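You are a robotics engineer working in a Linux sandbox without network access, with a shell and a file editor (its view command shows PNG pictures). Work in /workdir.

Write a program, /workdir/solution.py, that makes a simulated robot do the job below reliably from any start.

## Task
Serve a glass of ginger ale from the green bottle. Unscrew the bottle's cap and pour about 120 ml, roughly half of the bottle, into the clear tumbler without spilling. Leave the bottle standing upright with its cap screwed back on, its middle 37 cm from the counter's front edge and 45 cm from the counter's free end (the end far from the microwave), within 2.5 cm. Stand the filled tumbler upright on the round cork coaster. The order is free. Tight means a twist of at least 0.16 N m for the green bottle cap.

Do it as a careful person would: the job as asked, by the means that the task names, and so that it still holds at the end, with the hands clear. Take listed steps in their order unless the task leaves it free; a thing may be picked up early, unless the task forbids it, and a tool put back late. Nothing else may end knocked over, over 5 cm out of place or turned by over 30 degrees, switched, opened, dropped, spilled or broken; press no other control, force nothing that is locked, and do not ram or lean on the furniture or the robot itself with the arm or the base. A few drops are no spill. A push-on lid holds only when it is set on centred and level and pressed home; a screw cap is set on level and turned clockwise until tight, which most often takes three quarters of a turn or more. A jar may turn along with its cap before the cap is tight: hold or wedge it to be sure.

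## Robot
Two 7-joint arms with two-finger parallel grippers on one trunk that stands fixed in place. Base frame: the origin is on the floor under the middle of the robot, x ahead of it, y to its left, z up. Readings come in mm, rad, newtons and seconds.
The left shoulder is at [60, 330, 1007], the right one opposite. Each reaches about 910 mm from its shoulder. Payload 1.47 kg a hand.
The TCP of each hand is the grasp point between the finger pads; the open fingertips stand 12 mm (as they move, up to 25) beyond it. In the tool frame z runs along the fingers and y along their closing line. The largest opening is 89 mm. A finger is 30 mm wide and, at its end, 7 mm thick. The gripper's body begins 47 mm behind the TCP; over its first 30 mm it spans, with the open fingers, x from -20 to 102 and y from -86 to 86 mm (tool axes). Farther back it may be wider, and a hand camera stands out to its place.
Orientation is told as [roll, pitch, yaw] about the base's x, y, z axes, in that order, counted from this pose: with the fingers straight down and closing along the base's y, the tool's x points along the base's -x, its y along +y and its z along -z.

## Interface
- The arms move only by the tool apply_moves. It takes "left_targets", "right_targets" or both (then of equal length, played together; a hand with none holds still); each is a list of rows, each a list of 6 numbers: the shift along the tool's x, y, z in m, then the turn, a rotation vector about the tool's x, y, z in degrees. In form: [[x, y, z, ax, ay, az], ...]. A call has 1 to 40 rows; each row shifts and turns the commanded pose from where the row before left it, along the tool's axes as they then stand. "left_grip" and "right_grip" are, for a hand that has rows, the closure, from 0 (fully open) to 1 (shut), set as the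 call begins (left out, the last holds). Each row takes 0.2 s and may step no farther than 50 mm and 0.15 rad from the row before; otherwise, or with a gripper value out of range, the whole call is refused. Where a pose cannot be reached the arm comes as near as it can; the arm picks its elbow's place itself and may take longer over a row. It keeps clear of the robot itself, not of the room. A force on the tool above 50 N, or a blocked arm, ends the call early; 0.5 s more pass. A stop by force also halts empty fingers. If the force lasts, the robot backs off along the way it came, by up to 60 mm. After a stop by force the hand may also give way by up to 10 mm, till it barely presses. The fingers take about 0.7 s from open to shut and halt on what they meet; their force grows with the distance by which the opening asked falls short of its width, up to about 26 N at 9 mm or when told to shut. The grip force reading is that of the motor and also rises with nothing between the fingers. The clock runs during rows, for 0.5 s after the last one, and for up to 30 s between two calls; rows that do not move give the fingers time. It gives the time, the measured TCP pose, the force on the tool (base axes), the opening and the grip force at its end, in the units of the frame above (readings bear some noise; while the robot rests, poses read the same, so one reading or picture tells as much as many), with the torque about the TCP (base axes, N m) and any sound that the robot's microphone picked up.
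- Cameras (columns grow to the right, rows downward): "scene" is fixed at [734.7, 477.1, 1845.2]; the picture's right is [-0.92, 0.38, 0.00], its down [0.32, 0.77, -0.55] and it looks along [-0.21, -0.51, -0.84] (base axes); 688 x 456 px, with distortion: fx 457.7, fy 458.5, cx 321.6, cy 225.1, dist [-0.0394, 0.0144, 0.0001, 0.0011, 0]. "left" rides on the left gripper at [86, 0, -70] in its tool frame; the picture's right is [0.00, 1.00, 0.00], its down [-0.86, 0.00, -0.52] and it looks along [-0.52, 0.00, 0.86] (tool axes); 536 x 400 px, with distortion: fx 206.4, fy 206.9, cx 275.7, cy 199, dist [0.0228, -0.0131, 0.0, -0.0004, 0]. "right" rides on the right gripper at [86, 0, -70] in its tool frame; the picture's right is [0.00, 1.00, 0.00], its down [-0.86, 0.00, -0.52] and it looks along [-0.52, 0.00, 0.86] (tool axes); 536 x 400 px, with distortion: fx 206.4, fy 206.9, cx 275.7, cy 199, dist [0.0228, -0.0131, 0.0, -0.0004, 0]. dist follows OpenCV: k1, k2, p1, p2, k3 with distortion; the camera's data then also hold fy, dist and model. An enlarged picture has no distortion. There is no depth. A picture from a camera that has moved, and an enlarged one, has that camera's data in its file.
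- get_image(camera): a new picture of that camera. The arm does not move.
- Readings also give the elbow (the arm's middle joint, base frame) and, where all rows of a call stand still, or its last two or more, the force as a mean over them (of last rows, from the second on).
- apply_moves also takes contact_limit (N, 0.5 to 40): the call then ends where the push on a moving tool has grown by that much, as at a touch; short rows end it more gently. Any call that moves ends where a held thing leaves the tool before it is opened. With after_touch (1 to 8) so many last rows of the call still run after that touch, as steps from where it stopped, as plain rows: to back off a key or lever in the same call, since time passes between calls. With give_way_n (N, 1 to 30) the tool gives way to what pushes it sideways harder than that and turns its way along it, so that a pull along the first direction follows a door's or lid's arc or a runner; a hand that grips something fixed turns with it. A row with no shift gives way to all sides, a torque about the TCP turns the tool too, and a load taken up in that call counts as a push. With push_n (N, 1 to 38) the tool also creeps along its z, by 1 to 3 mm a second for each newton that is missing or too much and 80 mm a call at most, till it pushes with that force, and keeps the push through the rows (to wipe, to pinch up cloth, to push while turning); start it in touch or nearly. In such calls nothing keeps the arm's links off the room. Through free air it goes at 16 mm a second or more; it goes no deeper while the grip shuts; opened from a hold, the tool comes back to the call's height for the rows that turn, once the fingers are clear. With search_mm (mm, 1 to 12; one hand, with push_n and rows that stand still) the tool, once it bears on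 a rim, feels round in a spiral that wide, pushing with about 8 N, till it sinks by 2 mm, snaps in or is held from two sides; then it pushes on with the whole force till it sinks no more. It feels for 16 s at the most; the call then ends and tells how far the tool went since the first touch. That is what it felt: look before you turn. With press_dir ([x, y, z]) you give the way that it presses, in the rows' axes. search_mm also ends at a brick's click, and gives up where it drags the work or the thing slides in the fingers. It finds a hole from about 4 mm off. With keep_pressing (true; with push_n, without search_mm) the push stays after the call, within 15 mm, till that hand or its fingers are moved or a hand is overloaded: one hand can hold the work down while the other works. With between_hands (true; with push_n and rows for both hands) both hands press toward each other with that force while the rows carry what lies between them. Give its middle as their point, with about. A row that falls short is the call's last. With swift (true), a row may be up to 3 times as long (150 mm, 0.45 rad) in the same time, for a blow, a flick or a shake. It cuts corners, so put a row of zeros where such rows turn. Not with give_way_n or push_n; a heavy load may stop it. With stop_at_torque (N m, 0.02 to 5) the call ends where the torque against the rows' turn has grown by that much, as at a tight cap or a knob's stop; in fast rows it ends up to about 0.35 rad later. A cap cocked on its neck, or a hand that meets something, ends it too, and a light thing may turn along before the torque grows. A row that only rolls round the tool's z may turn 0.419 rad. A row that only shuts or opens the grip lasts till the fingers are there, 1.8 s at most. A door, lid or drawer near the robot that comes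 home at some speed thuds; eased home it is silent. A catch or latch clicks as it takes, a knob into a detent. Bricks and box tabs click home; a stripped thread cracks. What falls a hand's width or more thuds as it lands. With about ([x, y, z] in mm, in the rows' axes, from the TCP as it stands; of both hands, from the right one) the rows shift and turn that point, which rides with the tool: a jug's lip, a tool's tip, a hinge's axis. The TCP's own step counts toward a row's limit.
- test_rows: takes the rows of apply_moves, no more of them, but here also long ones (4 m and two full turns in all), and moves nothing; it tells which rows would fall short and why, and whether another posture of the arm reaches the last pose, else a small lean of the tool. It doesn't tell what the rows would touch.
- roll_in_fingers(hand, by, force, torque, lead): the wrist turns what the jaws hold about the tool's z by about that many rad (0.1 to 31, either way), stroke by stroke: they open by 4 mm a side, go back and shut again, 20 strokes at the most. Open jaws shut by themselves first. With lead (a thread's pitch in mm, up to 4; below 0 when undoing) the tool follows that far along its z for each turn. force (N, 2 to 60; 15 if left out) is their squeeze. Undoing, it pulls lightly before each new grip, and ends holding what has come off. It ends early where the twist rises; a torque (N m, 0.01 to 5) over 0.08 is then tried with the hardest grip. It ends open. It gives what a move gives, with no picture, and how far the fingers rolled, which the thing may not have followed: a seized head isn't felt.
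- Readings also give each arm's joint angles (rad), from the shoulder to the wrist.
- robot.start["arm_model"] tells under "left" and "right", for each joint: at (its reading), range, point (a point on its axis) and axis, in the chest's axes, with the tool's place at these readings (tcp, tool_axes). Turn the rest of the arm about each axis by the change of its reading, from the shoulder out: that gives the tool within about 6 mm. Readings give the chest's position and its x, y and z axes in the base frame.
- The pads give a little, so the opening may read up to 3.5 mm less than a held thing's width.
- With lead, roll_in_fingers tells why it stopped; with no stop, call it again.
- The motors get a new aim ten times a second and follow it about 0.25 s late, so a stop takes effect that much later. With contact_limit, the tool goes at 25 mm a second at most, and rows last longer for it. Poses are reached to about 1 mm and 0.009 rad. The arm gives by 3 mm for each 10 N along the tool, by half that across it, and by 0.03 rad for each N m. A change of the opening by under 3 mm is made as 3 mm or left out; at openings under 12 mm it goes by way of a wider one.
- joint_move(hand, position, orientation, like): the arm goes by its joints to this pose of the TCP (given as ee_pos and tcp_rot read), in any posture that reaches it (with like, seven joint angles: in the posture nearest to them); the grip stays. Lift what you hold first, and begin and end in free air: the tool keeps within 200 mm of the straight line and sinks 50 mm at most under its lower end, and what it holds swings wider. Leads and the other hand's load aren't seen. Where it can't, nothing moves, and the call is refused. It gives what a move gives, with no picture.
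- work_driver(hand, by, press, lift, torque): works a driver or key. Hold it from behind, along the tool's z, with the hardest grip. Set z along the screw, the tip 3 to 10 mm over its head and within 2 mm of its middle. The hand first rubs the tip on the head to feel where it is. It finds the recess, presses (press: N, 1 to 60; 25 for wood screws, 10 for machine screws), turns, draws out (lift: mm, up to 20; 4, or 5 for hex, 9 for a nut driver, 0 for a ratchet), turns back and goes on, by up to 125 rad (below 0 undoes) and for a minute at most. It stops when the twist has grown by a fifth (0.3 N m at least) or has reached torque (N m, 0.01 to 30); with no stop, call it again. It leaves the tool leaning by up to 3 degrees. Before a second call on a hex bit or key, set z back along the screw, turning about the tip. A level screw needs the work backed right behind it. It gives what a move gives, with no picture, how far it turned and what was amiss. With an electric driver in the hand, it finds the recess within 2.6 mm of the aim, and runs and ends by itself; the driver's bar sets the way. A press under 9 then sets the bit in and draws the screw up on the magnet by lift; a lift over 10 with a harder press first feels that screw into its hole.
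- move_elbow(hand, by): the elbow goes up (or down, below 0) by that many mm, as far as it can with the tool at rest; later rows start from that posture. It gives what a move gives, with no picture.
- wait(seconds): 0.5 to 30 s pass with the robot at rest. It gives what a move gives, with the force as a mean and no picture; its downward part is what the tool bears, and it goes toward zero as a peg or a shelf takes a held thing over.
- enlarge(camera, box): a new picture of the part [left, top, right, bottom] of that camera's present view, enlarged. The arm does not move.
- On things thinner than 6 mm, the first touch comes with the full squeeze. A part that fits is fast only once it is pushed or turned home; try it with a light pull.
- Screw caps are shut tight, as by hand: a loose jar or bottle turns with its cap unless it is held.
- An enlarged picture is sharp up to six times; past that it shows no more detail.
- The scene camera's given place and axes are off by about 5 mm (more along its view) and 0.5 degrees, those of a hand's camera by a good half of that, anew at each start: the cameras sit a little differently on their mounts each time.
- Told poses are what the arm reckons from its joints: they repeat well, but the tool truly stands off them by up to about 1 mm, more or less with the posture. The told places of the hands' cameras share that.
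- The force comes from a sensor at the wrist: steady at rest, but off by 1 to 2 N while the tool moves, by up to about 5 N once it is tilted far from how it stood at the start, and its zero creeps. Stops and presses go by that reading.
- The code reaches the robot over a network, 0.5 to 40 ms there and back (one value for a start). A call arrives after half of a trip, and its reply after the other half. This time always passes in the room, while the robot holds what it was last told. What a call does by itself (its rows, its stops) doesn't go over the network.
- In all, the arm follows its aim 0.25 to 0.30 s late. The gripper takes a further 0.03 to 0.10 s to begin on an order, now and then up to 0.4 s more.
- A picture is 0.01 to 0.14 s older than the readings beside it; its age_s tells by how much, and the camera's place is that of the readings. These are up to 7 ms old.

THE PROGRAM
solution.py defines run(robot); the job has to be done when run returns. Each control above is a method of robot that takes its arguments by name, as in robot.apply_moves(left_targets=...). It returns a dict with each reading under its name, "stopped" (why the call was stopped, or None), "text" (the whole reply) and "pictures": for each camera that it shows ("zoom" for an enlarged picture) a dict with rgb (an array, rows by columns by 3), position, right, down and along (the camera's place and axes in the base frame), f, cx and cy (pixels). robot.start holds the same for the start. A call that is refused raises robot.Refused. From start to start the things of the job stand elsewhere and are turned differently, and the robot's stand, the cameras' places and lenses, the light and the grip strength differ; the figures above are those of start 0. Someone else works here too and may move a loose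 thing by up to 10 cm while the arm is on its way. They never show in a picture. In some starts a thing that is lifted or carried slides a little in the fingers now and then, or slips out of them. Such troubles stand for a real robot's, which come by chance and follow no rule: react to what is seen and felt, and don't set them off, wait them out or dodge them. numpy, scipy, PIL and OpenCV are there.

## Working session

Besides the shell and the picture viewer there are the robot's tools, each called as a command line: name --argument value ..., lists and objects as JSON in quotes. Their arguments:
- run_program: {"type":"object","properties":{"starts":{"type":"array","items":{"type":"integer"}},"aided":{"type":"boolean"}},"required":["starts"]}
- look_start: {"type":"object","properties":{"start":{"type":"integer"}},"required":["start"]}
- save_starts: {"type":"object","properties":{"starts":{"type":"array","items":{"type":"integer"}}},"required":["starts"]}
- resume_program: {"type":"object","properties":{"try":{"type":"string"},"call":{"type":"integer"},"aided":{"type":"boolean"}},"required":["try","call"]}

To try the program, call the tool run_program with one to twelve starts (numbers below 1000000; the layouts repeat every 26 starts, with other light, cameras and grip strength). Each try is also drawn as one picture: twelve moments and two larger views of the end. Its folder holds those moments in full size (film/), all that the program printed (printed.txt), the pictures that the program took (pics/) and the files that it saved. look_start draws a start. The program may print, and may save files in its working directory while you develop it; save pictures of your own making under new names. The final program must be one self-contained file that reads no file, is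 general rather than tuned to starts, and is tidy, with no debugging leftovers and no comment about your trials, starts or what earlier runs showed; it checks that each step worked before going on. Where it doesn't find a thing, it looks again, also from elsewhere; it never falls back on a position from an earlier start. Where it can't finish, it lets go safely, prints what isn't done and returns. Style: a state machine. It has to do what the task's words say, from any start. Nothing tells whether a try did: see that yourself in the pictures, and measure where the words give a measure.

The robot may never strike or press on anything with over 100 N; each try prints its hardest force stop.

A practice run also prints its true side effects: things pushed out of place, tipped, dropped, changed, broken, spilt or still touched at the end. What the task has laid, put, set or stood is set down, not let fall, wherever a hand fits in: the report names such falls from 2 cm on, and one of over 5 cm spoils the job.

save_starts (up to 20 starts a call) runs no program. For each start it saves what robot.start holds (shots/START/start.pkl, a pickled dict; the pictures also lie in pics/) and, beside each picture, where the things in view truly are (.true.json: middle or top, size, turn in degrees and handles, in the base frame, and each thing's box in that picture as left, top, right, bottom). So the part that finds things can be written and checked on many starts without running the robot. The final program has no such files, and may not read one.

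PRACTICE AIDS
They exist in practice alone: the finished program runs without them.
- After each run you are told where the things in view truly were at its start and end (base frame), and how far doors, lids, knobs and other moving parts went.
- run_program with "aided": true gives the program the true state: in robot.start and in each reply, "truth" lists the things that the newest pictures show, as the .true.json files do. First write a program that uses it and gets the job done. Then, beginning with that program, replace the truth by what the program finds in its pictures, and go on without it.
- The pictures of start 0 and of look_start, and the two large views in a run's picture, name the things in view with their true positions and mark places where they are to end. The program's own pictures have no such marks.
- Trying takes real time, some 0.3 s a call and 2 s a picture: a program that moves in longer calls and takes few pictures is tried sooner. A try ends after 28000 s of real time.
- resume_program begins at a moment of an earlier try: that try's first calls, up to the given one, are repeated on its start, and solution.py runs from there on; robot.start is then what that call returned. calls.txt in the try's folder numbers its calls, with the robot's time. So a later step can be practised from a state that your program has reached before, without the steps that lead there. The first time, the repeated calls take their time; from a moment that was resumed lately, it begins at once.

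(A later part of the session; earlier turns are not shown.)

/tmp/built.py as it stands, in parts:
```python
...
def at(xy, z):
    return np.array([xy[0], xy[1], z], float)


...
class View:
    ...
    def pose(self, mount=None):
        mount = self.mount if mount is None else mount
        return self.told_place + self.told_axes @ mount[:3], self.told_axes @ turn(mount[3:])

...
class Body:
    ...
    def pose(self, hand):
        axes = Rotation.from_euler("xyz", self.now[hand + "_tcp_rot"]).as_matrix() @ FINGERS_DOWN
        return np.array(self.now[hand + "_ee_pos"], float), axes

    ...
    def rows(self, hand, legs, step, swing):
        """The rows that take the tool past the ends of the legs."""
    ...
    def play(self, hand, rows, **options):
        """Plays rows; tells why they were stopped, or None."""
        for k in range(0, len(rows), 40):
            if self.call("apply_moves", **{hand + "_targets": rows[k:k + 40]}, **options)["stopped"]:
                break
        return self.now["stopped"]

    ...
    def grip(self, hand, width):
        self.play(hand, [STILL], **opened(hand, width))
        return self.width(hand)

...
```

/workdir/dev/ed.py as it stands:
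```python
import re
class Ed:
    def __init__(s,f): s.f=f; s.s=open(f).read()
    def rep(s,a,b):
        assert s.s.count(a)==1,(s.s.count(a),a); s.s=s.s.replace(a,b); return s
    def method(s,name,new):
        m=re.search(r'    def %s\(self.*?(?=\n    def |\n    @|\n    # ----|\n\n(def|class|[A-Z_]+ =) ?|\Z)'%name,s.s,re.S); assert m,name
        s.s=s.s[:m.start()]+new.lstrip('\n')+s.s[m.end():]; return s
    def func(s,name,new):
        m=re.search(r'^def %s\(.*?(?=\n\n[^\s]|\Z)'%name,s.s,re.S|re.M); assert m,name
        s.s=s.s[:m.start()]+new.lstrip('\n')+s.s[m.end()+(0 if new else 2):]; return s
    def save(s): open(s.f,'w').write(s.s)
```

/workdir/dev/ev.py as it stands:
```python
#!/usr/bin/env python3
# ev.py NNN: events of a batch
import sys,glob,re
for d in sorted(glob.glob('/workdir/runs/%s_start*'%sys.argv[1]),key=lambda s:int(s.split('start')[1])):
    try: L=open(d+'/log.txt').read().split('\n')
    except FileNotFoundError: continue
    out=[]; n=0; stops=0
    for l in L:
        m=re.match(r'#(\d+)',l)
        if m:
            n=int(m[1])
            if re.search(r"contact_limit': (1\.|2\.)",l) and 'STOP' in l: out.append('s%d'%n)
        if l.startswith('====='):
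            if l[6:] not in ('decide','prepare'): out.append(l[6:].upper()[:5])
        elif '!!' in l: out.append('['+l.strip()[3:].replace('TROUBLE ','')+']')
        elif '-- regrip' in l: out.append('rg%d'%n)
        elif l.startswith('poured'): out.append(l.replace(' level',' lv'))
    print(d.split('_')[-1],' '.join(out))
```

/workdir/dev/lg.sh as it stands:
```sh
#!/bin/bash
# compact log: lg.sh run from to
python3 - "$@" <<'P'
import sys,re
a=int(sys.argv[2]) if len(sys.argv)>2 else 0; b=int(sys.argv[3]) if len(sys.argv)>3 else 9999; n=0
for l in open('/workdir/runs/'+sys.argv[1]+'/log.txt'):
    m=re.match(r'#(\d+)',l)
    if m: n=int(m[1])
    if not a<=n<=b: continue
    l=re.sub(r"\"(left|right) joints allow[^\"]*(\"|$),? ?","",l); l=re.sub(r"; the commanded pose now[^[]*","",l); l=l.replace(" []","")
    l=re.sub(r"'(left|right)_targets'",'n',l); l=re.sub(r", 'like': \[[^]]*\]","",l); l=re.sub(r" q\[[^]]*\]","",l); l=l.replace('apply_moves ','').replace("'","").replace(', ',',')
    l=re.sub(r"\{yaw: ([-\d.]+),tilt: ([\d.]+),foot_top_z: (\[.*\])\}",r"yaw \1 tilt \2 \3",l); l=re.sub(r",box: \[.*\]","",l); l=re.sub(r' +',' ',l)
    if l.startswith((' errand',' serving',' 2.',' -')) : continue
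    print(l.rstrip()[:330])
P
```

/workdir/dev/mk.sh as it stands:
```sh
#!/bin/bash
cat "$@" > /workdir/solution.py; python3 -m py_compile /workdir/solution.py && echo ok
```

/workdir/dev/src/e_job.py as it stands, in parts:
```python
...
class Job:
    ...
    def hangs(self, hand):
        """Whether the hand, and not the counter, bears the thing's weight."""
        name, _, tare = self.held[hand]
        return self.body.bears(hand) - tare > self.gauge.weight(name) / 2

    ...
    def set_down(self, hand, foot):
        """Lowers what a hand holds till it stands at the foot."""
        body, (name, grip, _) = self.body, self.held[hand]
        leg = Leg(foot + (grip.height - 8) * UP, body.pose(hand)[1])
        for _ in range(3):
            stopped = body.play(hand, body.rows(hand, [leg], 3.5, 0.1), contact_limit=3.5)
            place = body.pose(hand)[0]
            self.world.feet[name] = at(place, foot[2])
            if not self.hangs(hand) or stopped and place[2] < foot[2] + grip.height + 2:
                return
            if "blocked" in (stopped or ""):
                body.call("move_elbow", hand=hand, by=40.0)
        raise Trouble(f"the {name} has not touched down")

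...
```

```bash
cd /workdir/dev; ./lg.sh 018_start17 14 84 | cut -c1-250; ./lg.sh 018_start16 82 92 | cut -c1-200
```

```text
#14 t=45.3 (2s) enlarge {camera: right}
 find tumbler 1 [([603.7,-241.4,924.0],2.76),([603.7,-241.4,924.0],2.76),([594.0,-262.4,924.0],0.25),([620.4,-261.2,924.0],0.1)]
#15 t=46.6 (2s) {n: 2} | r p[555.5,-223.4,1059.9] w88.8 F[-0.4,0.2,0.6] T[-0.02,0.0,0.01]
#16 t=46.6 (2s) enlarge {camera: right}
 find tumbler 1 [([603.9,-241.6,924.0],2.82),([603.9,-241.6,924.0],2.82),([621.7,-256.1,924.0],0.33),([586.4,-259.2,924.0],0.14)]
#17 t=50.7 (8s) {n: 9,contact_limit: 4.0} | r p[603.8,-241.8,997.4] w88.8 F[-0.1,-0.1,-0.1] T[-0.01,-0.03,0.01]
#18 t=50.7 (2s) enlarge {camera: right}
 find tumbler 1 [([603.9,-241.1,924.0],2.55),([603.9,-241.1,924.0],2.55),([627.1,-259.9,924.0],0.44),([628.2,-223.2,924.0],0.21)]
#19 t=52.1 (2s) wait {seconds: 0.5} | l p[350.4,519.4,1214.8] w88.8 F[0.1,-0.28,0.49] T[0.05,0.0,0.0] | r p[603.7,-241.5,997.4] w88.8 F[-0.26,-0.1,0.05] T[-0.01,-0.07,0.03]
#20 t=53.8 (4s) {n: 1,right_grip: 1.0} | r p[603.6,-241.1,997.9] w79.2 F[-0.17,-0.11,1.58] T[-0.02,-0.02,0.03]
#21 t=53.8 (2s) enlarge {camera: right}
 find bottle 1 [([691.1,-134.2,924.0],1.89),([690.9,-134.4,924.0],1.69)]
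#22 t=55.2 (3s) wait {seconds: 0.5} | l p[350.4,519.4,1214.8] w88.8 F[0.16,-0.3,0.49] T[0.04,0.02,-0.01] | r p[603.6,-241.1,997.9] w79.2 F[0.11,-0.28,2.59] T[-0.02,0.0,0.03]
#23 t=57.1 (4s) {n: 4,contact_limit: 9.0} | r p[603.8,-241.8,1029.1] w79.2 F[0.2,0.0,-2.8] T[-0.02,0.02,-0.02]
 truth tumbler [ 604. -242. 1002.] yaw -5.0 tilt 0 [956.0,1048.0]
#24 t=58.1 (3s) wait {seconds: 0.5} | l p[350.5,519.4,1214.8] w88.8 F[0.35,-0.27,0.55] T[0.04,0.05,0.0] | r p[604.0,-242.1,1029.5] w79.2 F[0.25,0.31,-2.73] T[-0.04,0.04,-0.03]
#25 t=64.3 (14s) {n: 14,contact_limit: 1.8} | r p[611.5,-102.6,1029.6] w79.2 F[0.4,0.3,-2.8] T[-0.04,0.03,-0.02]
 truth tumbler [ 612. -103. 1002.] yaw 7.0 tilt 0 [956.0,1049.0]
#26 t=65.3 (3s) wait {seconds: 0.5} | l p[350.5,519.4,1214.8] w88.8 F[0.23,-0.18,0.58] T[0.03,0.02,0.0] | r p[611.6,-103.0,1029.7] w79.2 F[0.21,0.19,-2.76] T[-0.03,0.01,0.0]
 truth tumbler [ 612. -104. 1003.] yaw 7.0 tilt 0 [956.0,1049.0]
#27 t=71.5 (15s) {n: 14,contact_limit: 1.8} | r p[619.7,36.0,1029.8] w77.9 F[0.2,0.2,-2.8] T[-0.02,0.01,-0.02]
 truth tumbler [ 619. 35. 1001.] yaw 25.0 tilt 2 [954.0,1049.0]
#28 t=72.5 (3s) wait {seconds: 0.5} | l p[350.5,519.4,1214.8] w88.8 F[0.16,-0.12,0.33] T[0.0,0.03,0.0] | r p[619.9,35.8,1029.8] w77.9 F[0.2,0.1,-2.6] T[-0.02,0.05,-0.01]
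#29 t=72.5 (2s) enlarge {camera: right}
 find coaster 1 [([621.1,37.4,924.0],2.18)]
#30 t=73.6 (2s) wait {seconds: 0.5} | l p[350.5,519.4,1214.8] w88.8 F[0.14,-0.14,0.34] T[0.02,0.0,-0.01] | r p[619.9,35.8,1029.9] w77.9 F[0.25,0.1,-2.61] T[-0.01,0.04,0.0]
#31 t=74.4 (2s) {n: 1,contact_limit: 1.8} | r p[620.9,37.6,1030.4] w77.9 F[0.3,-0.2,-2.6] T[0.0,0.04,0.01]
 truth tumbler [ 620. 37. 1002.] yaw 26.0 tilt 2 [954.0,1049.0]
#32 t=75.4 (2s) wait {seconds: 0.5} | l p[350.5,519.4,1214.8] w88.8 F[0.16,-0.17,0.28] T[0.04,0.02,0.0] | r p[620.9,37.7,1029.5] w77.9 F[0.15,-0.1,-2.72] T[-0.01,0.03,0.01]
#33 t=77.9 (7s) {n: 10,contact_limit: 3.5} | r p[621.6,37.6,1006.5] w77.9 F[0.0,-0.2,-1.7] T[0.0,0.03,0.02] STOP stopped in row 10 (right hand): the force on the tool changed by as much as was asked["stopped in row 10 (right hand): the force on the t
 truth tumbler [620. 37. 978.] yaw 26.0 tilt 1 [931.0,1025.0]
#34 t=78.9 (3s) wait {seconds: 0.5} | l p[350.5,519.4,1214.8] w88.8 F[0.2,-0.19,0.2] T[0.02,0.06,0.0] | r p[621.8,37.7,1006.7] w77.9 F[0.08,-0.04,-2.26] T[0.01,0.02,0.03]
#35 t=80.0 (3s) {n: 4,contact_limit: 3.5} | r p[621.6,37.5,1006.5] w77.9 F[0.1,-0.6,-1.3] T[0.01,0.05,0.03] STOP stopped in row 3 (right hand): the force on the tool changed by as much as was asked["stopped in row 3 (right hand): the force on the too
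#36 t=81.0 (3s) wait {seconds: 0.5} | l p[350.5,519.4,1214.8] w88.8 F[0.25,-0.2,0.21] T[0.06,0.01,0.0] | r p[621.7,37.6,1006.6] w77.9 F[0.09,-0.23,-2.22] T[0.0,0.01,0.01]
#37 t=82.1 (4s) {n: 4,contact_limit: 3.5} | r p[621.7,37.6,1006.5] w77.9 F[0.1,0.0,-1.1] T[-0.04,0.06,-0.01] STOP stopped in row 3 (right hand): the force on the tool changed by as much as was asked["stopped in row 3 (right hand): the force on the to
#38 t=83.1 (2s) wait {seconds: 0.5} | l p[350.5,519.4,1214.8] w88.8 F[0.29,-0.17,0.2] T[0.01,0.05,0.0] | r p[621.9,37.6,1006.6] w77.9 F[0.05,-0.01,-1.93] T[-0.06,0.06,-0.03]
 !! #38 transfer TROUBLE the tumbler has not touched down
transfer: the tumbler has not touched down
===== recover
#39 t=84.2 (3s) {n: 4,contact_limit: 3.5} | r p[621.6,37.6,1006.4] w77.9 F[-0.2,-0.3,-1.1] T[-0.02,0.03,0.0] STOP stopped in row 3 (right hand): the force on the tool changed by as much as was asked["stopped in row 3 (right hand): the force on the to
#40 t=85.2 (2s) wait {seconds: 0.5} | l p[350.5,519.4,1214.8] w88.8 F[0.3,-0.17,0.19] T[0.02,0.01,-0.01] | r p[621.9,37.6,1006.5] w77.9 F[-0.21,-0.26,-1.97] T[0.01,0.03,0.02]
#41 t=86.3 (4s) {n: 4,contact_limit: 3.5} | r p[621.6,37.6,1006.4] w77.9 F[0.1,-0.4,-1.5] T[0.01,0.03,0.02] STOP stopped in row 3 (right hand): the force on the tool changed by as much as was asked["stopped in row 3 (right hand): the force on the too
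 truth tumbler [620. 37. 977.] yaw 26.0 tilt 1 [931.0,1024.0]
#42 t=87.4 (3s) wait {seconds: 0.5} | l p[350.5,519.4,1214.8] w88.8 F[0.3,-0.23,0.17] T[0.04,0.06,0.0] | r p[621.8,37.6,1006.5] w77.9 F[-0.17,-0.26,-1.97] T[0.0,0.0,0.0]
 truth tumbler [621. 37. 978.] yaw 26.0 tilt 1 [931.0,1025.0]
#43 t=88.5 (3s) {n: 4,contact_limit: 3.5} | r p[621.9,37.6,1006.4] w77.9 F[0.3,-0.3,-1.4] T[0.02,0.04,0.01] STOP stopped in row 3 (right hand): the force on the tool changed by as much as was asked["stopped in row 3 (right hand): the force on the too
 truth tumbler [620. 37. 977.] yaw 26.0 tilt 1 [931.0,1024.0]
#44 t=89.5 (3s) wait {seconds: 0.5} | l p[350.5,519.4,1214.8] w88.8 F[0.3,-0.26,0.13] T[0.02,0.04,0.0] | r p[622.1,37.6,1006.4] w77.9 F[-0.04,-0.23,-2.07] T[0.01,-0.01,0.01]
 truth tumbler [621. 37. 978.] yaw 26.0 tilt 1 [931.0,1024.0]
 !! #44 recover TROUBLE the tumbler has not touched down
recover: the tumbler has not touched down
===== recover
#45 t=90.6 (3s) {n: 3,contact_limit: 3.5} | r p[621.9,37.5,1006.4] w77.9 F[-0.2,-0.5,-1.3] T[0.02,0.05,0.03] STOP stopped in row 3 (right hand): the force on the tool changed by as much as was asked["stopped in row 3 (right hand): the force on the to
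 truth tumbler [620. 36. 977.] yaw 26.0 tilt 1 [931.0,1024.0]
#46 t=91.6 (2s) wait {seconds: 0.5} | l p[350.5,519.4,1214.8] w88.8 F[0.25,-0.26,0.15] T[0.02,0.02,0.0] | r p[622.2,37.7,1006.2] w77.9 F[-0.06,-0.14,-2.09] T[0.04,0.01,0.03]
 truth tumbler [621. 36. 978.] yaw 26.0 tilt 1 [931.0,1024.0]
#47 t=92.7 (3s) {n: 3,contact_limit: 3.5} | r p[621.8,37.6,1006.2] w77.9 F[0.0,-0.1,-2.1] T[0.0,0.0,0.0] STOP stopped in row 3 (right hand): the force on the tool changed by as much as was asked["stopped in row 3 (right hand): the force on the tool c
 truth tumbler [620. 36. 977.] yaw 26.0 tilt 1 [931.0,1024.0]
#48 t=93.7 (3s) wait {seconds: 0.5} | l p[350.5,519.4,1214.8] w88.8 F[0.28,-0.26,0.17] T[0.04,0.04,-0.01] | r p[622.1,37.6,1006.2] w77.9 F[-0.18,-0.09,-2.53] T[0.0,-0.02,0.0]
 truth tumbler [621. 36. 978.] yaw 26.0 tilt 1 [931.0,1024.0]
 truth coaster [621. 39. 928.] yaw -36.0 tilt 0 [925.0,931.0]
#49 t=94.8 (3s) {n: 3,contact_limit: 3.5} | r p[621.7,37.8,1006.1] w77.9 F[-0.1,-0.3,-2.1] T[0.01,0.02,0.02] STOP stopped in row 3 (right hand): the force on the tool changed by as much as was asked["stopped in row 3 (right hand): the force on the to
 truth tumbler [620. 36. 977.] yaw 26.0 tilt 1 [931.0,1024.0]
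#50 t=95.8 (3s) wait {seconds: 0.5} | l p[350.5,519.4,1214.8] w88.8 F[0.26,-0.27,0.18] T[0.02,0.06,0.0] | r p[622.1,37.6,1006.2] w77.9 F[0.11,0.09,-2.53] T[-0.03,-0.03,-0.02]
 truth tumbler [621. 36. 978.] yaw 26.0 tilt 1 [931.0,1024.0]
 !! #50 recover TROUBLE the tumbler has not touched down
recover: the tumbler has not touched down
===== recover
#51 t=96.9 (4s) {n: 3,contact_limit: 3.5} | r p[621.8,37.8,1006.1] w77.9 F[0.1,-0.2,-1.7] T[0.04,0.02,0.02] STOP stopped in row 3 (right hand): the force on the tool changed by as much as was asked["stopped in row 3 (right hand): the force on the too
 truth tumbler [620. 37. 977.] yaw 26.0 tilt 1 [931.0,1024.0]
#52 t=97.9 (2s) wait {seconds: 0.5} | l p[350.5,519.4,1214.8] w88.8 F[0.26,-0.3,0.19] T[0.03,0.05,-0.01] | r p[622.1,37.6,1006.1] w77.9 F[-0.14,0.08,-2.1] T[0.02,0.02,0.01]
#53 t=99.0 (3s) {n: 3,contact_limit: 3.5} | r p[621.8,37.6,1006.1] w77.9 F[0.0,-0.1,-1.6] T[-0.01,0.03,0.01] STOP stopped in row 3 (right hand): the force on the tool changed by as much as was asked["stopped in row 3 (right hand): the force on the to
#54 t=100.0 (3s) wait {seconds: 0.5} | l p[350.5,519.4,1214.8] w88.8 F[0.31,-0.32,0.14] T[0.04,0.03,0.0] | r p[622.0,37.5,1006.2] w77.9 F[-0.05,0.09,-2.17] T[-0.02,0.01,-0.01]
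#55 t=101.0 (3s) {n: 3,contact_limit: 3.5} | r p[621.8,37.3,1006.1] w77.9 F[0.2,-0.1,-1.9] T[-0.01,0.0,0.0] STOP stopped in row 3 (right hand): the force on the tool changed by as much as was asked["stopped in row 3 (right hand): the force on the too
#56 t=102.1 (3s) wait {seconds: 0.5} | l p[350.5,519.4,1214.8] w88.8 F[0.36,-0.29,0.13] T[0.04,0.06,0.0] | r p[621.9,37.6,1006.3] w77.9 F[0.13,-0.07,-2.22] T[0.0,0.01,-0.01]
 !! #56 recover TROUBLE the tumbler has not touched down
recover: the tumbler has not touched down
===== recover
#57 t=103.2 (3s) {n: 3,contact_limit: 3.5} | r p[621.7,37.4,1006.3] w77.9 F[-0.2,-0.1,-1.8] T[0.01,-0.02,0.0] STOP stopped in row 3 (right hand): the force on the tool changed by as much as was asked["stopped in row 3 (right hand): the force on the t
#58 t=104.2 (2s) wait {seconds: 0.5} | l p[350.5,519.4,1214.8] w88.8 F[0.39,-0.32,0.11] T[0.02,0.07,0.0] | r p[621.9,37.3,1006.3] w77.9 F[-0.2,-0.07,-2.12] T[0.04,0.01,0.03]
#59 t=105.2 (3s) {n: 3,contact_limit: 3.5} | r p[621.7,37.4,1006.2] w77.9 F[0.0,-0.1,-1.3] T[0.02,0.04,0.01] STOP stopped in row 3 (right hand): the force on the tool changed by as much as was asked["stopped in row 3 (right hand): the force on the to
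#60 t=106.3 (4s) wait {seconds: 0.5} | l p[350.5,519.4,1214.8] w88.8 F[0.41,-0.34,0.11] T[0.07,0.05,0.0] | r p[621.9,37.3,1006.3] w77.9 F[-0.07,0.18,-1.76] T[-0.02,0.01,-0.01]
#61 t=107.3 (2s) {n: 3,contact_limit: 3.5} | r p[621.6,37.4,1006.2] w77.9 F[0.4,-0.1,-1.6] T[0.03,0.04,0.0] STOP stopped in row 3 (right hand): the force on the tool changed by as much as was asked["stopped in row 3 (right hand): the force on the too
#62 t=108.4 (3s) wait {seconds: 0.5} | l p[350.5,519.4,1214.8] w88.8 F[0.41,-0.28,0.08] T[0.03,0.07,0.0] | r p[621.8,37.3,1006.3] w77.9 F[0.11,0.16,-1.83] T[0.01,0.09,0.0]
 !! #62 recover TROUBLE the tumbler has not touched down
recover: the tumbler has not touched down
===== recover
#63 t=109.4 (3s) {n: 3,contact_limit: 3.5} | r p[621.8,37.3,1006.2] w77.9 F[0.3,0.3,-1.5] T[0.01,0.04,-0.02] STOP stopped in row 3 (right hand): the force on the tool changed by as much as was asked["stopped in row 3 (right hand): the force on the to
#64 t=110.5 (3s) wait {seconds: 0.5} | l p[350.5,519.4,1214.8] w88.8 F[0.43,-0.29,0.09] T[0.05,0.06,0.0] | r p[622.0,37.3,1006.3] w77.9 F[-0.18,0.34,-1.94] T[-0.01,-0.03,-0.03]
#65 t=111.5 (3s) {n: 3,contact_limit: 3.5} | r p[621.7,37.4,1006.3] w77.9 F[0.1,0.1,-1.6] T[0.0,0.04,-0.01] STOP stopped in row 2 (right hand): the force on the tool changed by as much as was asked["stopped in row 2 (right hand): the force on the too
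#66 t=112.5 (3s) wait {seconds: 0.5} | l p[350.5,519.4,1214.8] w88.8 F[0.43,-0.26,0.08] T[0.04,0.08,-0.01] | r p[622.0,37.3,1006.3] w77.9 F[0.13,0.39,-2.02] T[-0.05,0.02,-0.03]
#67 t=113.6 (3s) {n: 3,contact_limit: 3.5} | r p[621.7,37.4,1006.2] w77.9 F[0.3,0.3,-1.7] T[-0.03,0.05,-0.04] STOP stopped in row 3 (right hand): the force on the tool changed by as much as was asked["stopped in row 3 (right hand): the force on the t
#68 t=114.6 (3s) wait {seconds: 0.5} | l p[350.5,519.4,1214.8] w88.8 F[0.44,-0.26,0.03] T[0.03,0.08,-0.01] | r p[621.9,37.3,1006.3] w77.9 F[0.1,0.21,-2.15] T[-0.01,0.04,-0.01]
 !! #68 recover TROUBLE the tumbler has not touched down
recover: the tumbler has not touched down
===== recover
#69 t=115.7 (2s) {n: 3,contact_limit: 3.5} | r p[621.6,37.4,1006.2] w77.9 F[0.0,-0.3,-1.5] T[0.04,-0.01,0.02] STOP stopped in row 3 (right hand): the force on the tool changed by as much as was asked["stopped in row 3 (right hand): the force on the t
#70 t=116.7 (3s) wait {seconds: 0.5} | l p[350.5,519.4,1214.8] w88.8 F[0.48,-0.28,-0.05] T[0.02,0.07,-0.01] | r p[621.9,37.3,1006.3] w77.9 F[-0.24,0.03,-1.98] T[0.02,-0.03,0.0]
#71 t=117.8 (2s) {n: 3,contact_limit: 3.5} | r p[621.7,37.4,1006.2] w77.9 F[0.5,-0.2,-1.6] T[0.03,0.05,0.01] STOP stopped in row 3 (right hand): the force on the tool changed by as much as was asked["stopped in row 3 (right hand): the force on the to
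#72 t=118.8 (3s) wait {seconds: 0.5} | l p[350.5,519.4,1214.8] w88.8 F[0.43,-0.28,-0.02] T[0.03,0.06,-0.01] | r p[621.8,37.3,1006.3] w77.9 F[0.09,0.05,-2.05] T[0.02,0.01,0.02]
#73 t=119.9 (3s) {n: 3,contact_limit: 3.5} | r p[621.9,37.1,1006.1] w77.9 F[0.2,-0.2,-1.6] T[0.02,0.01,0.01] STOP stopped in row 3 (right hand): the force on the tool changed by as much as was asked["stopped in row 3 (right hand): the force on the to
#74 t=120.9 (3s) wait {seconds: 0.5} | l p[350.5,519.4,1214.8] w88.8 F[0.43,-0.23,0.01] T[0.02,0.07,-0.01] | r p[621.9,37.2,1006.2] w77.9 F[0.1,-0.13,-2.02] T[-0.01,0.04,0.0]
 !! #74 recover TROUBLE the tumbler has not touched down
recover: the tumbler has not touched down
===== recover
#75 t=121.9 (3s) {n: 3,contact_limit: 3.5} | r p[621.7,37.4,1006.1] w77.9 F[0.1,-0.2,-0.4] T[0.0,0.1,0.0] STOP stopped in row 3 (right hand): the force on the tool changed by as much as was asked["stopped in row 3 (right hand): the force on the tool 
#76 t=123.0 (2s) wait {seconds: 0.5} | l p[350.4,519.4,1214.8] w88.8 F[0.4,-0.24,0.03] T[0.04,0.06,-0.01] | r p[621.7,37.4,1006.1] w77.9 F[0.18,0.02,-0.34] T[0.01,0.08,-0.02]
#77 t=123.9 (2s) {n: 1,right_grip: 0.0} | r p[621.7,37.6,1006.1] w88.4 F[0.24,0.27,0.04] T[-0.05,0.04,-0.04]
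#78 t=125.2 (2s) {n: 3} | r p[570.0,34.5,1067.3] w88.4 F[0.1,0.8,-0.1] T[-0.11,-0.01,-0.07]
#79 t=126.2 (2s) {n: 2} | r p[570.1,34.7,1148.4] w88.4 F[0.4,0.2,-0.5] T[-0.03,0.0,-0.02]
#80 t=126.2 (1s) enlarge {camera: right}
 find bottle 1 [([690.3,-137.0,924.0],1.91)]
#81 t=126.2 (2s) enlarge {camera: right}
 find coaster 1 [([619.8,40.2,924.0],2.07)]
#82 t=126.2 (2s) enlarge {camera: right}
 find tumbler 1 [([620.1,35.4,930.0],2.51),([620.1,35.4,930.0],2.51),([650.4,18.6,930.0],0.32),([599.2,56.4,930.0],0.29)]
===== decide
 resting None
===== prepare
 resting None
===== transfer
#83 t=134.6 (9s) joint_move {hand: left} | l p[350.4,519.4,1214.8] w88.8 F[0.1,-0.5,0.5] T[0.08,0.02,0.0]
#84 t=137.5 (3s) joint_move {hand: right} | r p[636.6,-153.4,1148.9] w88.4 F[0.6,0.2,-0.1] T[-0.04,0.07,0.01]
#82 t=233.2 (185s) roll_in_fingers {hand: left,by: -24.0,force: 40.0,lead: -3.0} | l p[518.9,151.9,1100.7] w29.9 F[0.0,0.2,0.1] T[-0.02,0.0,0.0] STOP it has come off its thread and is still held [fing
 truth green bottle cap [ 519. 152. 1081.] yaw 81.0 tilt 0 [1074.0,1089.0]
#83 t=234.5 (6s) {n: 4,contact_limit: 5.0} | l p[519.2,151.9,1115.1] w29.9 F[0.0,0.1,0.1] T[-0.01,0.0,0.0]
 truth green bottle cap [ 519. 152. 1096.] yaw 81.0 tilt 0 [1088.0,1103.0]
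#84 t=243.1 (31s) {n: 40} | l p[595.8,287.5,993.0] w29.9 F[0.4,0.0,0.6] T[0.01,0.07,0.01]
 truth green bottle cap [596. 288. 974.] yaw -113.0 tilt 0 [966.0,981.0]
#85 t=244.1 (3s) {n: 2} | l p[595.5,287.3,965.1] w29.9 F[0.2,0.3,0.5] T[-0.04,0.03,0.0]
 truth green bottle cap [596. 288. 946.] yaw -113.0 tilt 0 [938.0,953.0]
#86 t=246.1 (7s) {n: 7,contact_limit: 2.5} | l p[595.7,287.4,951.7] w29.9 F[0.2,0.0,0.9] T[0.01,-0.01,0.0] STOP stopped in row 7 (left hand): the force on the tool changed by as much as was asked["sto
 truth green bottle cap [596. 288. 933.] yaw -113.0 tilt 0 [925.0,940.0]
#87 t=247.1 (3s) {n: 1,left_grip: 0.48} | l p[595.6,287.4,951.7] w45.9 F[0.07,-0.01,0.42] T[-0.02,-0.02,0.01]
#88 t=248.3 (4s) {n: 3} | l p[595.6,287.3,1001.3] w45.9 F[0.1,-0.1,-0.1] T[0.03,0.02,0.01]
#89 t=248.3 (2s) enlarge {camera: left}
 find cap 1 [([595.0,287.6,924.7],1.76)]
#90 t=248.3 (2s) enlarge {camera: left}
 attitude (array([594.96,287.62,924.68]),array([0.,0.,1.])) hollow -0.090
#91 t=251.5 (9s) {n: 4} | l p[595.3,287.4,1150.5] w46.2 F[0.1,-0.1,0.2] T[0.02,0.02,0.0]
#92 t=252.6 (3s) {n: 1,left_grip: 0.0} | l p[595.3,287.4,1150.1] w88.7 F[0.18,-0.12,0.25] T[0.03,0.05,0.0]
```

```bash
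cd /workdir/dev; python3 - <<'P'
from ed import Ed
e=Ed('src/e_job.py')
e.rep('''        for _ in range(3):
            stopped = body.play(hand, body.rows(hand, [leg], 3.5, 0.1), contact_limit=3.5)
            place = body.pose(hand)[0]
            self.world.feet[name] = at(place, foot[2])
            if not self.hangs(hand) or stopped and place[2] < foot[2] + grip.height + 2:
                return
''','''        for again in range(3):
            stopped = body.play(hand, body.rows(hand, [leg], 3.5, 0.1), contact_limit=3.5)
            place = body.pose(hand)[0]
            self.world.feet[name] = at(place, foot[2])
            touches = again and stopped and place[2] < foot[2] + grip.height + 7
            if touches or not self.hangs(hand):
                return
''')
e.save()
P
./mk.sh src/*.py devlog.py; cp -r src src_019; cat t_fill.py
```

```text
ok
from load import *
import re
G=build('abcd'); globals().update(G)
def crop(run,n,foot=None):
    v=logged(G,run,n); t=v.truth['tumbler']; foot=t-46*UP
    sh,sc=best_offset(rim_score([v],foot),6,0.3); foot=foot+sh
    b=bearing(v.place-foot); ang=np.linspace(-60,60,150); H=np.arange(70,-6,-0.2)
    R=33.5+H*(40-33.5)/92-1.5
    P=foot+H[:,None,None]*UP+R[:,None,None]*heading(b+ang)[None]
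    im=v.sample(v.rgb[:,:,::-1].copy(),P)[0].copy()
    im=cv2.resize(im,(200,380)); im=np.clip((im.astype(float)-im.mean())*2+128,0,255).astype(np.uint8)
    for h in range(0,70,5): cv2.line(im,(0,int((70-h)*5)),(14 if h%10==0 else 7,int((70-h)*5)),(0,0,255),1); (h%10==0) and cv2.putText(im,str(h),(15,int((70-h)*5)+4),0,0.4,(0,0,255),1)
    cv2.putText(im,'%s %d'%(run[1:].replace('_start','/'),n),(40,14),0,0.5,(0,255,255),2)
    cv2.putText(im,'el%.0f s%.1f'%(np.degrees(np.arctan2(v.place[2]-foot[2]-40,norm((v.place-foot)[:2]))),sc/.3),(40,32),0,0.5,(0,255,255),2)
    return im
ims=[crop('010_start5',128),crop('010_start5',132)]
for d in sorted(sum((glob.glob('/workdir/runs/%s_start*'%a) for a in sys.argv[1:]),[]),key=lambda s:int(s.split('start')[1])):
    run=d.split('/')[-1]; n=0; st=None; c=[]
    for l in open(d+'/log.txt'):
        m=re.match(r'#(\d+)',l)
        if m: n=int(m[1])
        if l.startswith('====='): st=l[6:].strip()
        if '-- regrip' in l and st=='put_back': c.append(n)
    fs=[k for k in range(c[-1],c[-1]+6) if glob.glob(d+'/v%03d_right*'%k)]
    try: ims.append(crop(run,fs[0]))
    except Exception as e: print(run,e)
while len(ims)%8: ims.append(np.zeros_like(ims[0]))
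cv2.imwrite('/workdir/my/a.png',np.vstack([np.hstack(ims[i:i+8]) for i in range(0,len(ims),8)]))
```

run_program --starts '[18,19,20,21,22,23,24,25,41,43,44,45]' --aided true

```text
start 18: the program ran to its end; ended at 512 s after 239 calls; force stops 0; side effects: none; picture: runs/019_start18/film.png
truly, at the start (base frame, mm): green bottle middle [628.0, -244.0, 999.0], turned -70.0 degrees; tumbler middle [645.0, -40.0, 971.0], turned 71.0 degrees; counter top top [685.0, 70.0, 925.0], turned 0.0 degrees; coaster middle [531.0, 310.0, 928.0], turned -92.0 degrees; green bottle cap middle [628.0, -244.0, 1070.0], turned -70.0 degrees
truly, at the end (base frame, mm): green bottle middle [706.0, -148.0, 999.0], turned -71.0 degrees; tumbler middle [532.0, 309.0, 977.0], turned 68.0 degrees; counter top top [685.0, 70.0, 925.0], turned 0.0 degrees; coaster middle [531.0, 310.0, 928.0], turned -92.0 degrees
truly, parts that move: soup can ring pull turns from 0 (shut) to 90 (open) degrees: -0 at the start, -0 to -0 on the way, -0 at the end
poured 121.5 level 105.25 V0 224.6
end t=512 real=1757 calls=239 setbacks=1 []

start 19: the program ran to its end; ended at 448 s after 195 calls; force stops 0; side effects: none; picture: runs/019_start19/film.png
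truly, at the start (base frame, mm): green bottle middle [775.0, -333.0, 999.0], turned -90.0 degrees; tumbler middle [588.0, -300.0, 971.0], turned 25.0 degrees; counter top top [735.0, 70.0, 925.0], turned 0.0 degrees; coaster middle [610.0, -159.0, 928.0], turned -121.0 degrees
truly, at the end (base frame, mm): green bottle middle [754.0, -149.0, 999.0], turned -81.0 degrees; tumbler middle [611.0, -159.0, 977.0], turned 39.0 degrees; counter top top [735.0, 70.0, 925.0], turned 0.0 degrees; coaster middle [610.0, -159.0, 928.0], turned -121.0 degrees
truly, parts that move: top counter drawer slides from 0 (shut) to 400 (open) mm: 0 at the start, 0 to 0 on the way, 0 at the end; second counter drawer slides from 0 (shut) to 400 (open) mm: 0 at the start, 0 to 0 on the way, 0 at the end
poured 119.8 level 105.5 V0 224.1
end t=448 real=1580 calls=195 setbacks=0 []

start 20: the program ran to its end; ended at 442 s after 189 calls; force stops 0; side effects: none; picture: runs/019_start20/film.png
truly, at the start (base frame, mm): green bottle middle [709.0, -214.0, 999.0], turned 107.0 degrees; tumbler middle [481.0, 203.0, 971.0], turned 88.0 degrees; counter top top [685.0, 170.0, 925.0], turned 0.0 degrees; coaster middle [585.0, 54.0, 928.0], turned -157.0 degrees; green bottle cap middle [709.0, -214.0, 1070.0], turned 107.0 degrees
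truly, at the end (base frame, mm): green bottle middle [705.0, -48.0, 999.0], turned 68.0 degrees; tumbler middle [584.0, 52.0, 977.0], turned 77.0 degrees; counter top top [685.0, 170.0, 925.0], turned 0.0 degrees; coaster middle [585.0, 54.0, 928.0], turned -157.0 degrees
poured 121.0 level 105.5 V0 224.3
end t=441 real=1528 calls=189 setbacks=0 []

start 21: the program ran to its end; ended at 491 s after 232 calls; force stops 0; side effects: none; picture: runs/019_start21/film.png
truly, at the start (base frame, mm): green bottle middle [651.0, 67.0, 999.0], turned -3.0 degrees; tumbler middle [478.0, -116.0, 971.0], turned 119.0 degrees; counter top top [735.0, 120.0, 925.0], turned 0.0 degrees; coaster middle [594.0, 491.0, 928.0], turned -81.0 degrees; green bottle cap middle [651.0, 67.0, 1070.0], turned -3.0 degrees
truly, at the end (base frame, mm): green bottle middle [754.0, -103.0, 999.0], turned -22.0 degrees; tumbler middle [592.0, 487.0, 977.0], turned 122.0 degrees; counter top top [735.0, 120.0, 925.0], turned 0.0 degrees; coaster middle [594.0, 491.0, 928.0], turned -81.0 degrees
truly, parts that move: top counter drawer slides from 0 (shut) to 400 (open) mm: 0 at the start, 0 to 0 on the way, 0 at the end
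poured 120.4 level 105.25 V0 225.4
end t=490 real=1888 calls=232 setbacks=0 []

start 22: the program ran to its end; ended at 528 s after 272 calls; force stops 0; side effects: glass is still touched; picture: runs/019_start22/film.png
truly, at the start (base frame, mm): green bottle middle [555.0, -312.0, 999.0], turned 29.0 degrees; tumbler middle [505.0, -199.0, 971.0], turned -82.0 degrees; counter top top [685.0, 120.0, 925.0], turned 0.0 degrees; coaster middle [436.0, 189.0, 928.0], turned -1.0 degrees; green bottle cap middle [555.0, -312.0, 1070.0], turned 29.0 degrees; pill bottle cap middle [810.0, 200.0, 1044.0], turned 0.0 degrees
truly, at the end (base frame, mm): green bottle middle [462.0, 88.0, 999.0], turned 11.0 degrees; tumbler middle [436.0, 187.0, 977.0], turned -81.0 degrees; counter top top [685.0, 120.0, 925.0], turned 0.0 degrees; coaster middle [438.0, 189.0, 928.0], turned -3.0 degrees; green bottle cap middle [462.0, 88.0, 1070.0], turned -75.0 degrees; pill bottle cap middle [810.0, 200.0, 1044.0], turned 0.0 degrees; pill bottle middle [810.0, 200.0, 986.0], turned 0.0 degrees
poured 120.5 level 104.25 V0 223.2
end t=528 real=1951 calls=272 setbacks=16 ['the bottle is not at its place']

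start 23: the program ran to its end; ended at 535 s after 239 calls; force stops 0; side effects: none; picture: runs/019_start23/film.png
truly, at the start (base frame, mm): green bottle middle [746.0, -278.0, 999.0], turned -125.0 degrees; tumbler middle [494.0, -226.0, 971.0], turned 28.0 degrees; counter top top [685.0, -30.0, 925.0], turned 0.0 degrees; coaster middle [382.0, 223.0, 928.0], turned 70.0 degrees
truly, at the end (base frame, mm): green bottle middle [705.0, -248.0, 999.0], turned -138.0 degrees; tumbler middle [382.0, 223.0, 977.0], turned 25.0 degrees; counter top top [685.0, -30.0, 925.0], turned 0.0 degrees; coaster middle [382.0, 223.0, 928.0], turned 70.0 degrees; soup can middle [500.0, 704.0, 976.0], turned -10.0 degrees
poured 121.3 level 105.5 V0 225.3
end t=534 real=1936 calls=239 setbacks=1 []

start 24: the program ran to its end; ended at 559 s after 279 calls; force stops 0; side effects: none; picture: runs/019_start24/film.png
truly, at the start (base frame, mm): green bottle middle [683.0, -244.0, 999.0], turned -22.0 degrees; tumbler middle [729.0, -44.0, 971.0], turned -26.0 degrees; counter top top [685.0, -30.0, 925.0], turned 0.0 degrees; coaster middle [395.0, 112.0, 928.0], turned 144.0 degrees
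truly, at the end (base frame, mm): green bottle middle [704.0, -244.0, 999.0], turned -65.0 degrees; tumbler middle [398.0, 113.0, 977.0], turned -28.0 degrees; counter top top [685.0, -30.0, 925.0], turned 0.0 degrees; coaster middle [398.0, 116.0, 928.0], turned 143.0 degrees; soup can lid middle [500.0, 704.0, 1027.0], turned -10.0 degrees; soup can middle [500.0, 704.0, 976.0], turned -10.0 degrees; sugar jar cap middle [526.0, 831.0, 1032.0], turned 8.0 degrees; sugar jar middle [526.0, 831.0, 981.0], turned 8.0 degrees
truly, parts that move: soup can ring pull turns from 0 (shut) to 90 (open) degrees: -0 at the start, -0 to -0 on the way, -0 at the end; second counter drawer slides from 0 (shut) to 400 (open) mm: 0 at the start, 0 to 0 on the way, 0 at the end
poured 120.6 level 105.25 V0 222.1
end t=559 real=1924 calls=279 setbacks=13 []

start 25: the program ran to its end; ended at 463 s after 190 calls; force stops 0; side effects: none; picture: runs/019_start25/film.png
truly, at the start (base frame, mm): green bottle middle [785.0, -201.0, 999.0], turned -130.0 degrees; tumbler middle [479.0, -198.0, 971.0], turned 158.0 degrees; counter top top [685.0, 70.0, 925.0], turned 0.0 degrees; coaster middle [523.0, 283.0, 928.0], turned -87.0 degrees; green bottle cap middle [785.0, -201.0, 1070.0], turned -130.0 degrees
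truly, at the end (base frame, mm): green bottle middle [704.0, -149.0, 999.0], turned -107.0 degrees; tumbler middle [521.0, 280.0, 977.0], turned 167.0 degrees; counter top top [685.0, 70.0, 925.0], turned 0.0 degrees; coaster middle [523.0, 283.0, 928.0], turned -87.0 degrees
truly, parts that move: soup can ring pull turns from 0 (shut) to 90 (open) degrees: -0 at the start, -0 to -0 on the way, -0 at the end
poured 121.5 level 105.0 V0 224.8
end t=462 real=1568 calls=190 setbacks=0 []

start 41: the program ran to its end; ended at 443 s after 197 calls; force stops 0; side effects: none; picture: runs/019_start41/film.png
truly, at the start (base frame, mm): green bottle middle [756.0, -174.0, 999.0], turned -104.0 degrees; tumbler middle [624.0, -145.0, 971.0], turned -14.0 degrees; counter top top [685.0, -30.0, 925.0], turned 0.0 degrees; coaster middle [476.0, 158.0, 928.0], turned 0.0 degrees
truly, at the end (base frame, mm): green bottle middle [706.0, -250.0, 999.0], turned -104.0 degrees; tumbler middle [474.0, 153.0, 977.0], turned -33.0 degrees; counter top top [685.0, -30.0, 925.0], turned 0.0 degrees; coaster middle [476.0, 158.0, 928.0], turned 0.0 degrees; soup can middle [500.0, 704.0, 976.0], turned -10.0 degrees
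truly, parts that move: soup can ring pull turns from 0 (shut) to 90 (open) degrees: -0 at the start, -0 to -0 on the way, -0 at the end
poured 120.5 level 105.25 V0 222.9
end t=443 real=1600 calls=197 setbacks=0 []

start 43: the program ran to its end; ended at 464 s after 193 calls; force stops 0; side effects: none; picture: runs/019_start43/film.png
truly, at the start (base frame, mm): green bottle middle [690.0, -135.0, 999.0], turned -156.0 degrees; tumbler middle [604.0, -241.0, 971.0], turned -5.0 degrees; counter top top [735.0, 120.0, 925.0], turned 0.0 degrees; coaster middle [621.0, 38.0, 928.0], turned -36.0 degrees; green bottle cap middle [690.0, -135.0, 1070.0], turned -156.0 degrees
truly, at the end (base frame, mm): green bottle middle [755.0, -102.0, 999.0], turned 117.0 degrees; tumbler middle [620.0, 37.0, 977.0], turned -41.0 degrees; counter top top [735.0, 120.0, 925.0], turned 0.0 degrees; coaster middle [621.0, 38.0, 928.0], turned -36.0 degrees
truly, parts that move: top counter drawer slides from 0 (shut) to 400 (open) mm: 0 at the start, 0 to 0 on the way, 0 at the end
poured 122.0 level 105.25 V0 225.1
end t=463 real=1662 calls=193 setbacks=1 []

start 44: the program ran to its end; ended at 470 s after 190 calls; force stops 0; side effects: none; picture: runs/019_start44/film.png
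truly, at the start (base frame, mm): green bottle middle [628.0, -244.0, 999.0], turned -70.0 degrees; tumbler middle [645.0, -40.0, 971.0], turned 71.0 degrees; counter top top [685.0, 70.0, 925.0], turned 0.0 degrees; coaster middle [531.0, 310.0, 928.0], turned -92.0 degrees
truly, at the end (base frame, mm): green bottle middle [704.0, -151.0, 999.0], turned -84.0 degrees; tumbler middle [530.0, 310.0, 977.0], turned 67.0 degrees; counter top top [685.0, 70.0, 925.0], turned 0.0 degrees; coaster middle [531.0, 310.0, 928.0], turned -92.0 degrees
poured 120.6 level 105.25 V0 224.8
end t=469 real=1689 calls=190 setbacks=0 []

start 45: the program ran to its end; ended at 476 s after 204 calls; force stops 0; side effects: none; picture: runs/019_start45/film.png
truly, at the start (base frame, mm): green bottle middle [775.0, -333.0, 999.0], turned -90.0 degrees; tumbler middle [588.0, -300.0, 971.0], turned 25.0 degrees; counter top top [735.0, 70.0, 925.0], turned 0.0 degrees; coaster middle [610.0, -159.0, 928.0], turned -121.0 degrees
truly, at the end (base frame, mm): green bottle middle [757.0, -149.0, 999.0], turned -76.0 degrees; tumbler middle [611.0, -160.0, 977.0], turned 39.0 degrees; counter top top [735.0, 70.0, 925.0], turned 0.0 degrees; coaster middle [610.0, -159.0, 928.0], turned -121.0 degrees; soup can lid middle [550.0, 804.0, 1027.0], turned -10.0 degrees; soup can middle [550.0, 804.0, 976.0], turned -10.0 degrees
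truly, parts that move: top counter drawer slides from 0 (shut) to 400 (open) mm: 0 at the start, 0 to 0 on the way, 0 at the end; second counter drawer slides from 0 (shut) to 400 (open) mm: 0 at the start, 0 to 0 on the way, 0 at the end
poured 119.8 level 105.5 V0 222.4
end t=475 real=1783 calls=204 setbacks=0 []
```

```bash
cd /workdir/dev; ./ev.py 019 | cut -c1-900; python3 t_fill.py 018 019
```

```text
start18 SURVE TRANS TRANS [#52 transfer the tumbler has moved by 17 mm] RECOV TRANS HOLD UNCAP s104 POUR s121 poured 121.5 lv 105.25 V0 224.6 PUT_B s146 rg149 RECAP TRANS s199 s201 rg202 s214 rg217 INSPE
start19 SURVE TRANS TRANS HOLD UNCAP s89 POUR poured 119.8 lv 105.5 V0 224.1 PUT_B rg130 RECAP TRANS INSPE
start20 SURVE TRANS TRANS HOLD UNCAP s85 POUR poured 121.0 lv 105.5 V0 224.3 PUT_B rg125 RECAP TRANS INSPE
start21 SURVE TRANS TRANS s54 rg55 HOLD UNCAP s95 POUR poured 120.4 lv 105.25 V0 225.4 PUT_B rg138 RECAP TRANS TRANS INSPE
start22 SURVE TRANS TRANS HOLD UNCAP s82 POUR poured 120.5 lv 104.25 V0 223.2 PUT_B rg122 RECAP TRANS s174 rg175 [#182 transfer the tumbler has not touched down] RECOV [#188 recover the tumbler has not touched down] RECOV [#194 recover the tumbler has not touched down] RECOV [#200 recover the tumbler has not touched down] RECOV [#206 recover the tumbler has not touched down] RECOV [#212 recover the tumbler has not touched down] RECOV [#218 recover the tumbler has not touched down] RECOV [#224 recover the tumbler has not touched down] RECOV [#230 recover the tumbler has not touched down] RECOV [#236 recover the tumbler has not touched down] RECOV [#242 recover the tumbler has not touched down] RECOV [#248 recover the tumbler has not touched down] RECOV [#254 recover the tumbler has not touched down] RECOV [#260 recover the tumbler has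 not touched down] RECOV [#266 recover the tumbler has 
start23 SURVE TRANS [#18 transfer the tumbler has moved by 53 mm] RECOV TRANS TRANS s62 rg63 HOLD UNCAP s105 POUR poured 121.3 lv 105.5 V0 225.3 PUT_B rg145 RECAP TRANS TRANS INSPE
start24 SURVE TRANS HOLD UNCAP s60 POUR poured 120.6 lv 105.25 V0 222.1 PUT_B rg101 RECAP TRANS [#164 transfer the tumbler has not touched down] RECOV [#170 recover the tumbler has not touched down] RECOV [#176 recover the tumbler has not touched down] RECOV [#182 recover the tumbler has not touched down] RECOV [#188 recover the tumbler has not touched down] RECOV [#194 recover the tumbler has not touched down] RECOV [#200 recover the tumbler has not touched down] RECOV [#206 recover the tumbler has not touched down] RECOV [#212 recover the tumbler has not touched down] RECOV [#218 recover the tumbler has not touched down] RECOV [#224 recover the tumbler has not touched down] RECOV [#230 recover the tumbler has not touched down] RECOV [#236 recover the tumbler has not touched down] RECOV TRANS INSPE
start25 SURVE TRANS TRANS HOLD UNCAP s86 POUR poured 121.5 lv 105.0 V0 224.8 PUT_B rg126 RECAP TRANS INSPE
start41 SURVE TRANS TRANS HOLD UNCAP s91 POUR poured 120.5 lv 105.25 V0 222.9 PUT_B rg132 RECAP TRANS INSPE
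start43 SURVE TRANS TRANS HOLD UNCAP s86 POUR poured 122.0 lv 105.25 V0 225.1 PUT_B rg126 RECAP TRANS INSPE [#185 inspect joint_move was refused: it found no way there; nothing moved] RECOV INSPE
start44 SURVE TRANS TRANS HOLD UNCAP s86 POUR poured 120.6 lv 105.25 V0 224.8 PUT_B rg127 RECAP TRANS INSPE
start45 SURVE TRANS TRANS HOLD UNCAP s90 POUR s107 poured 119.8 lv 105.5 V0 222.4 PUT_B s133 rg136 RECAP TRANS s186 s190 INSPE
```

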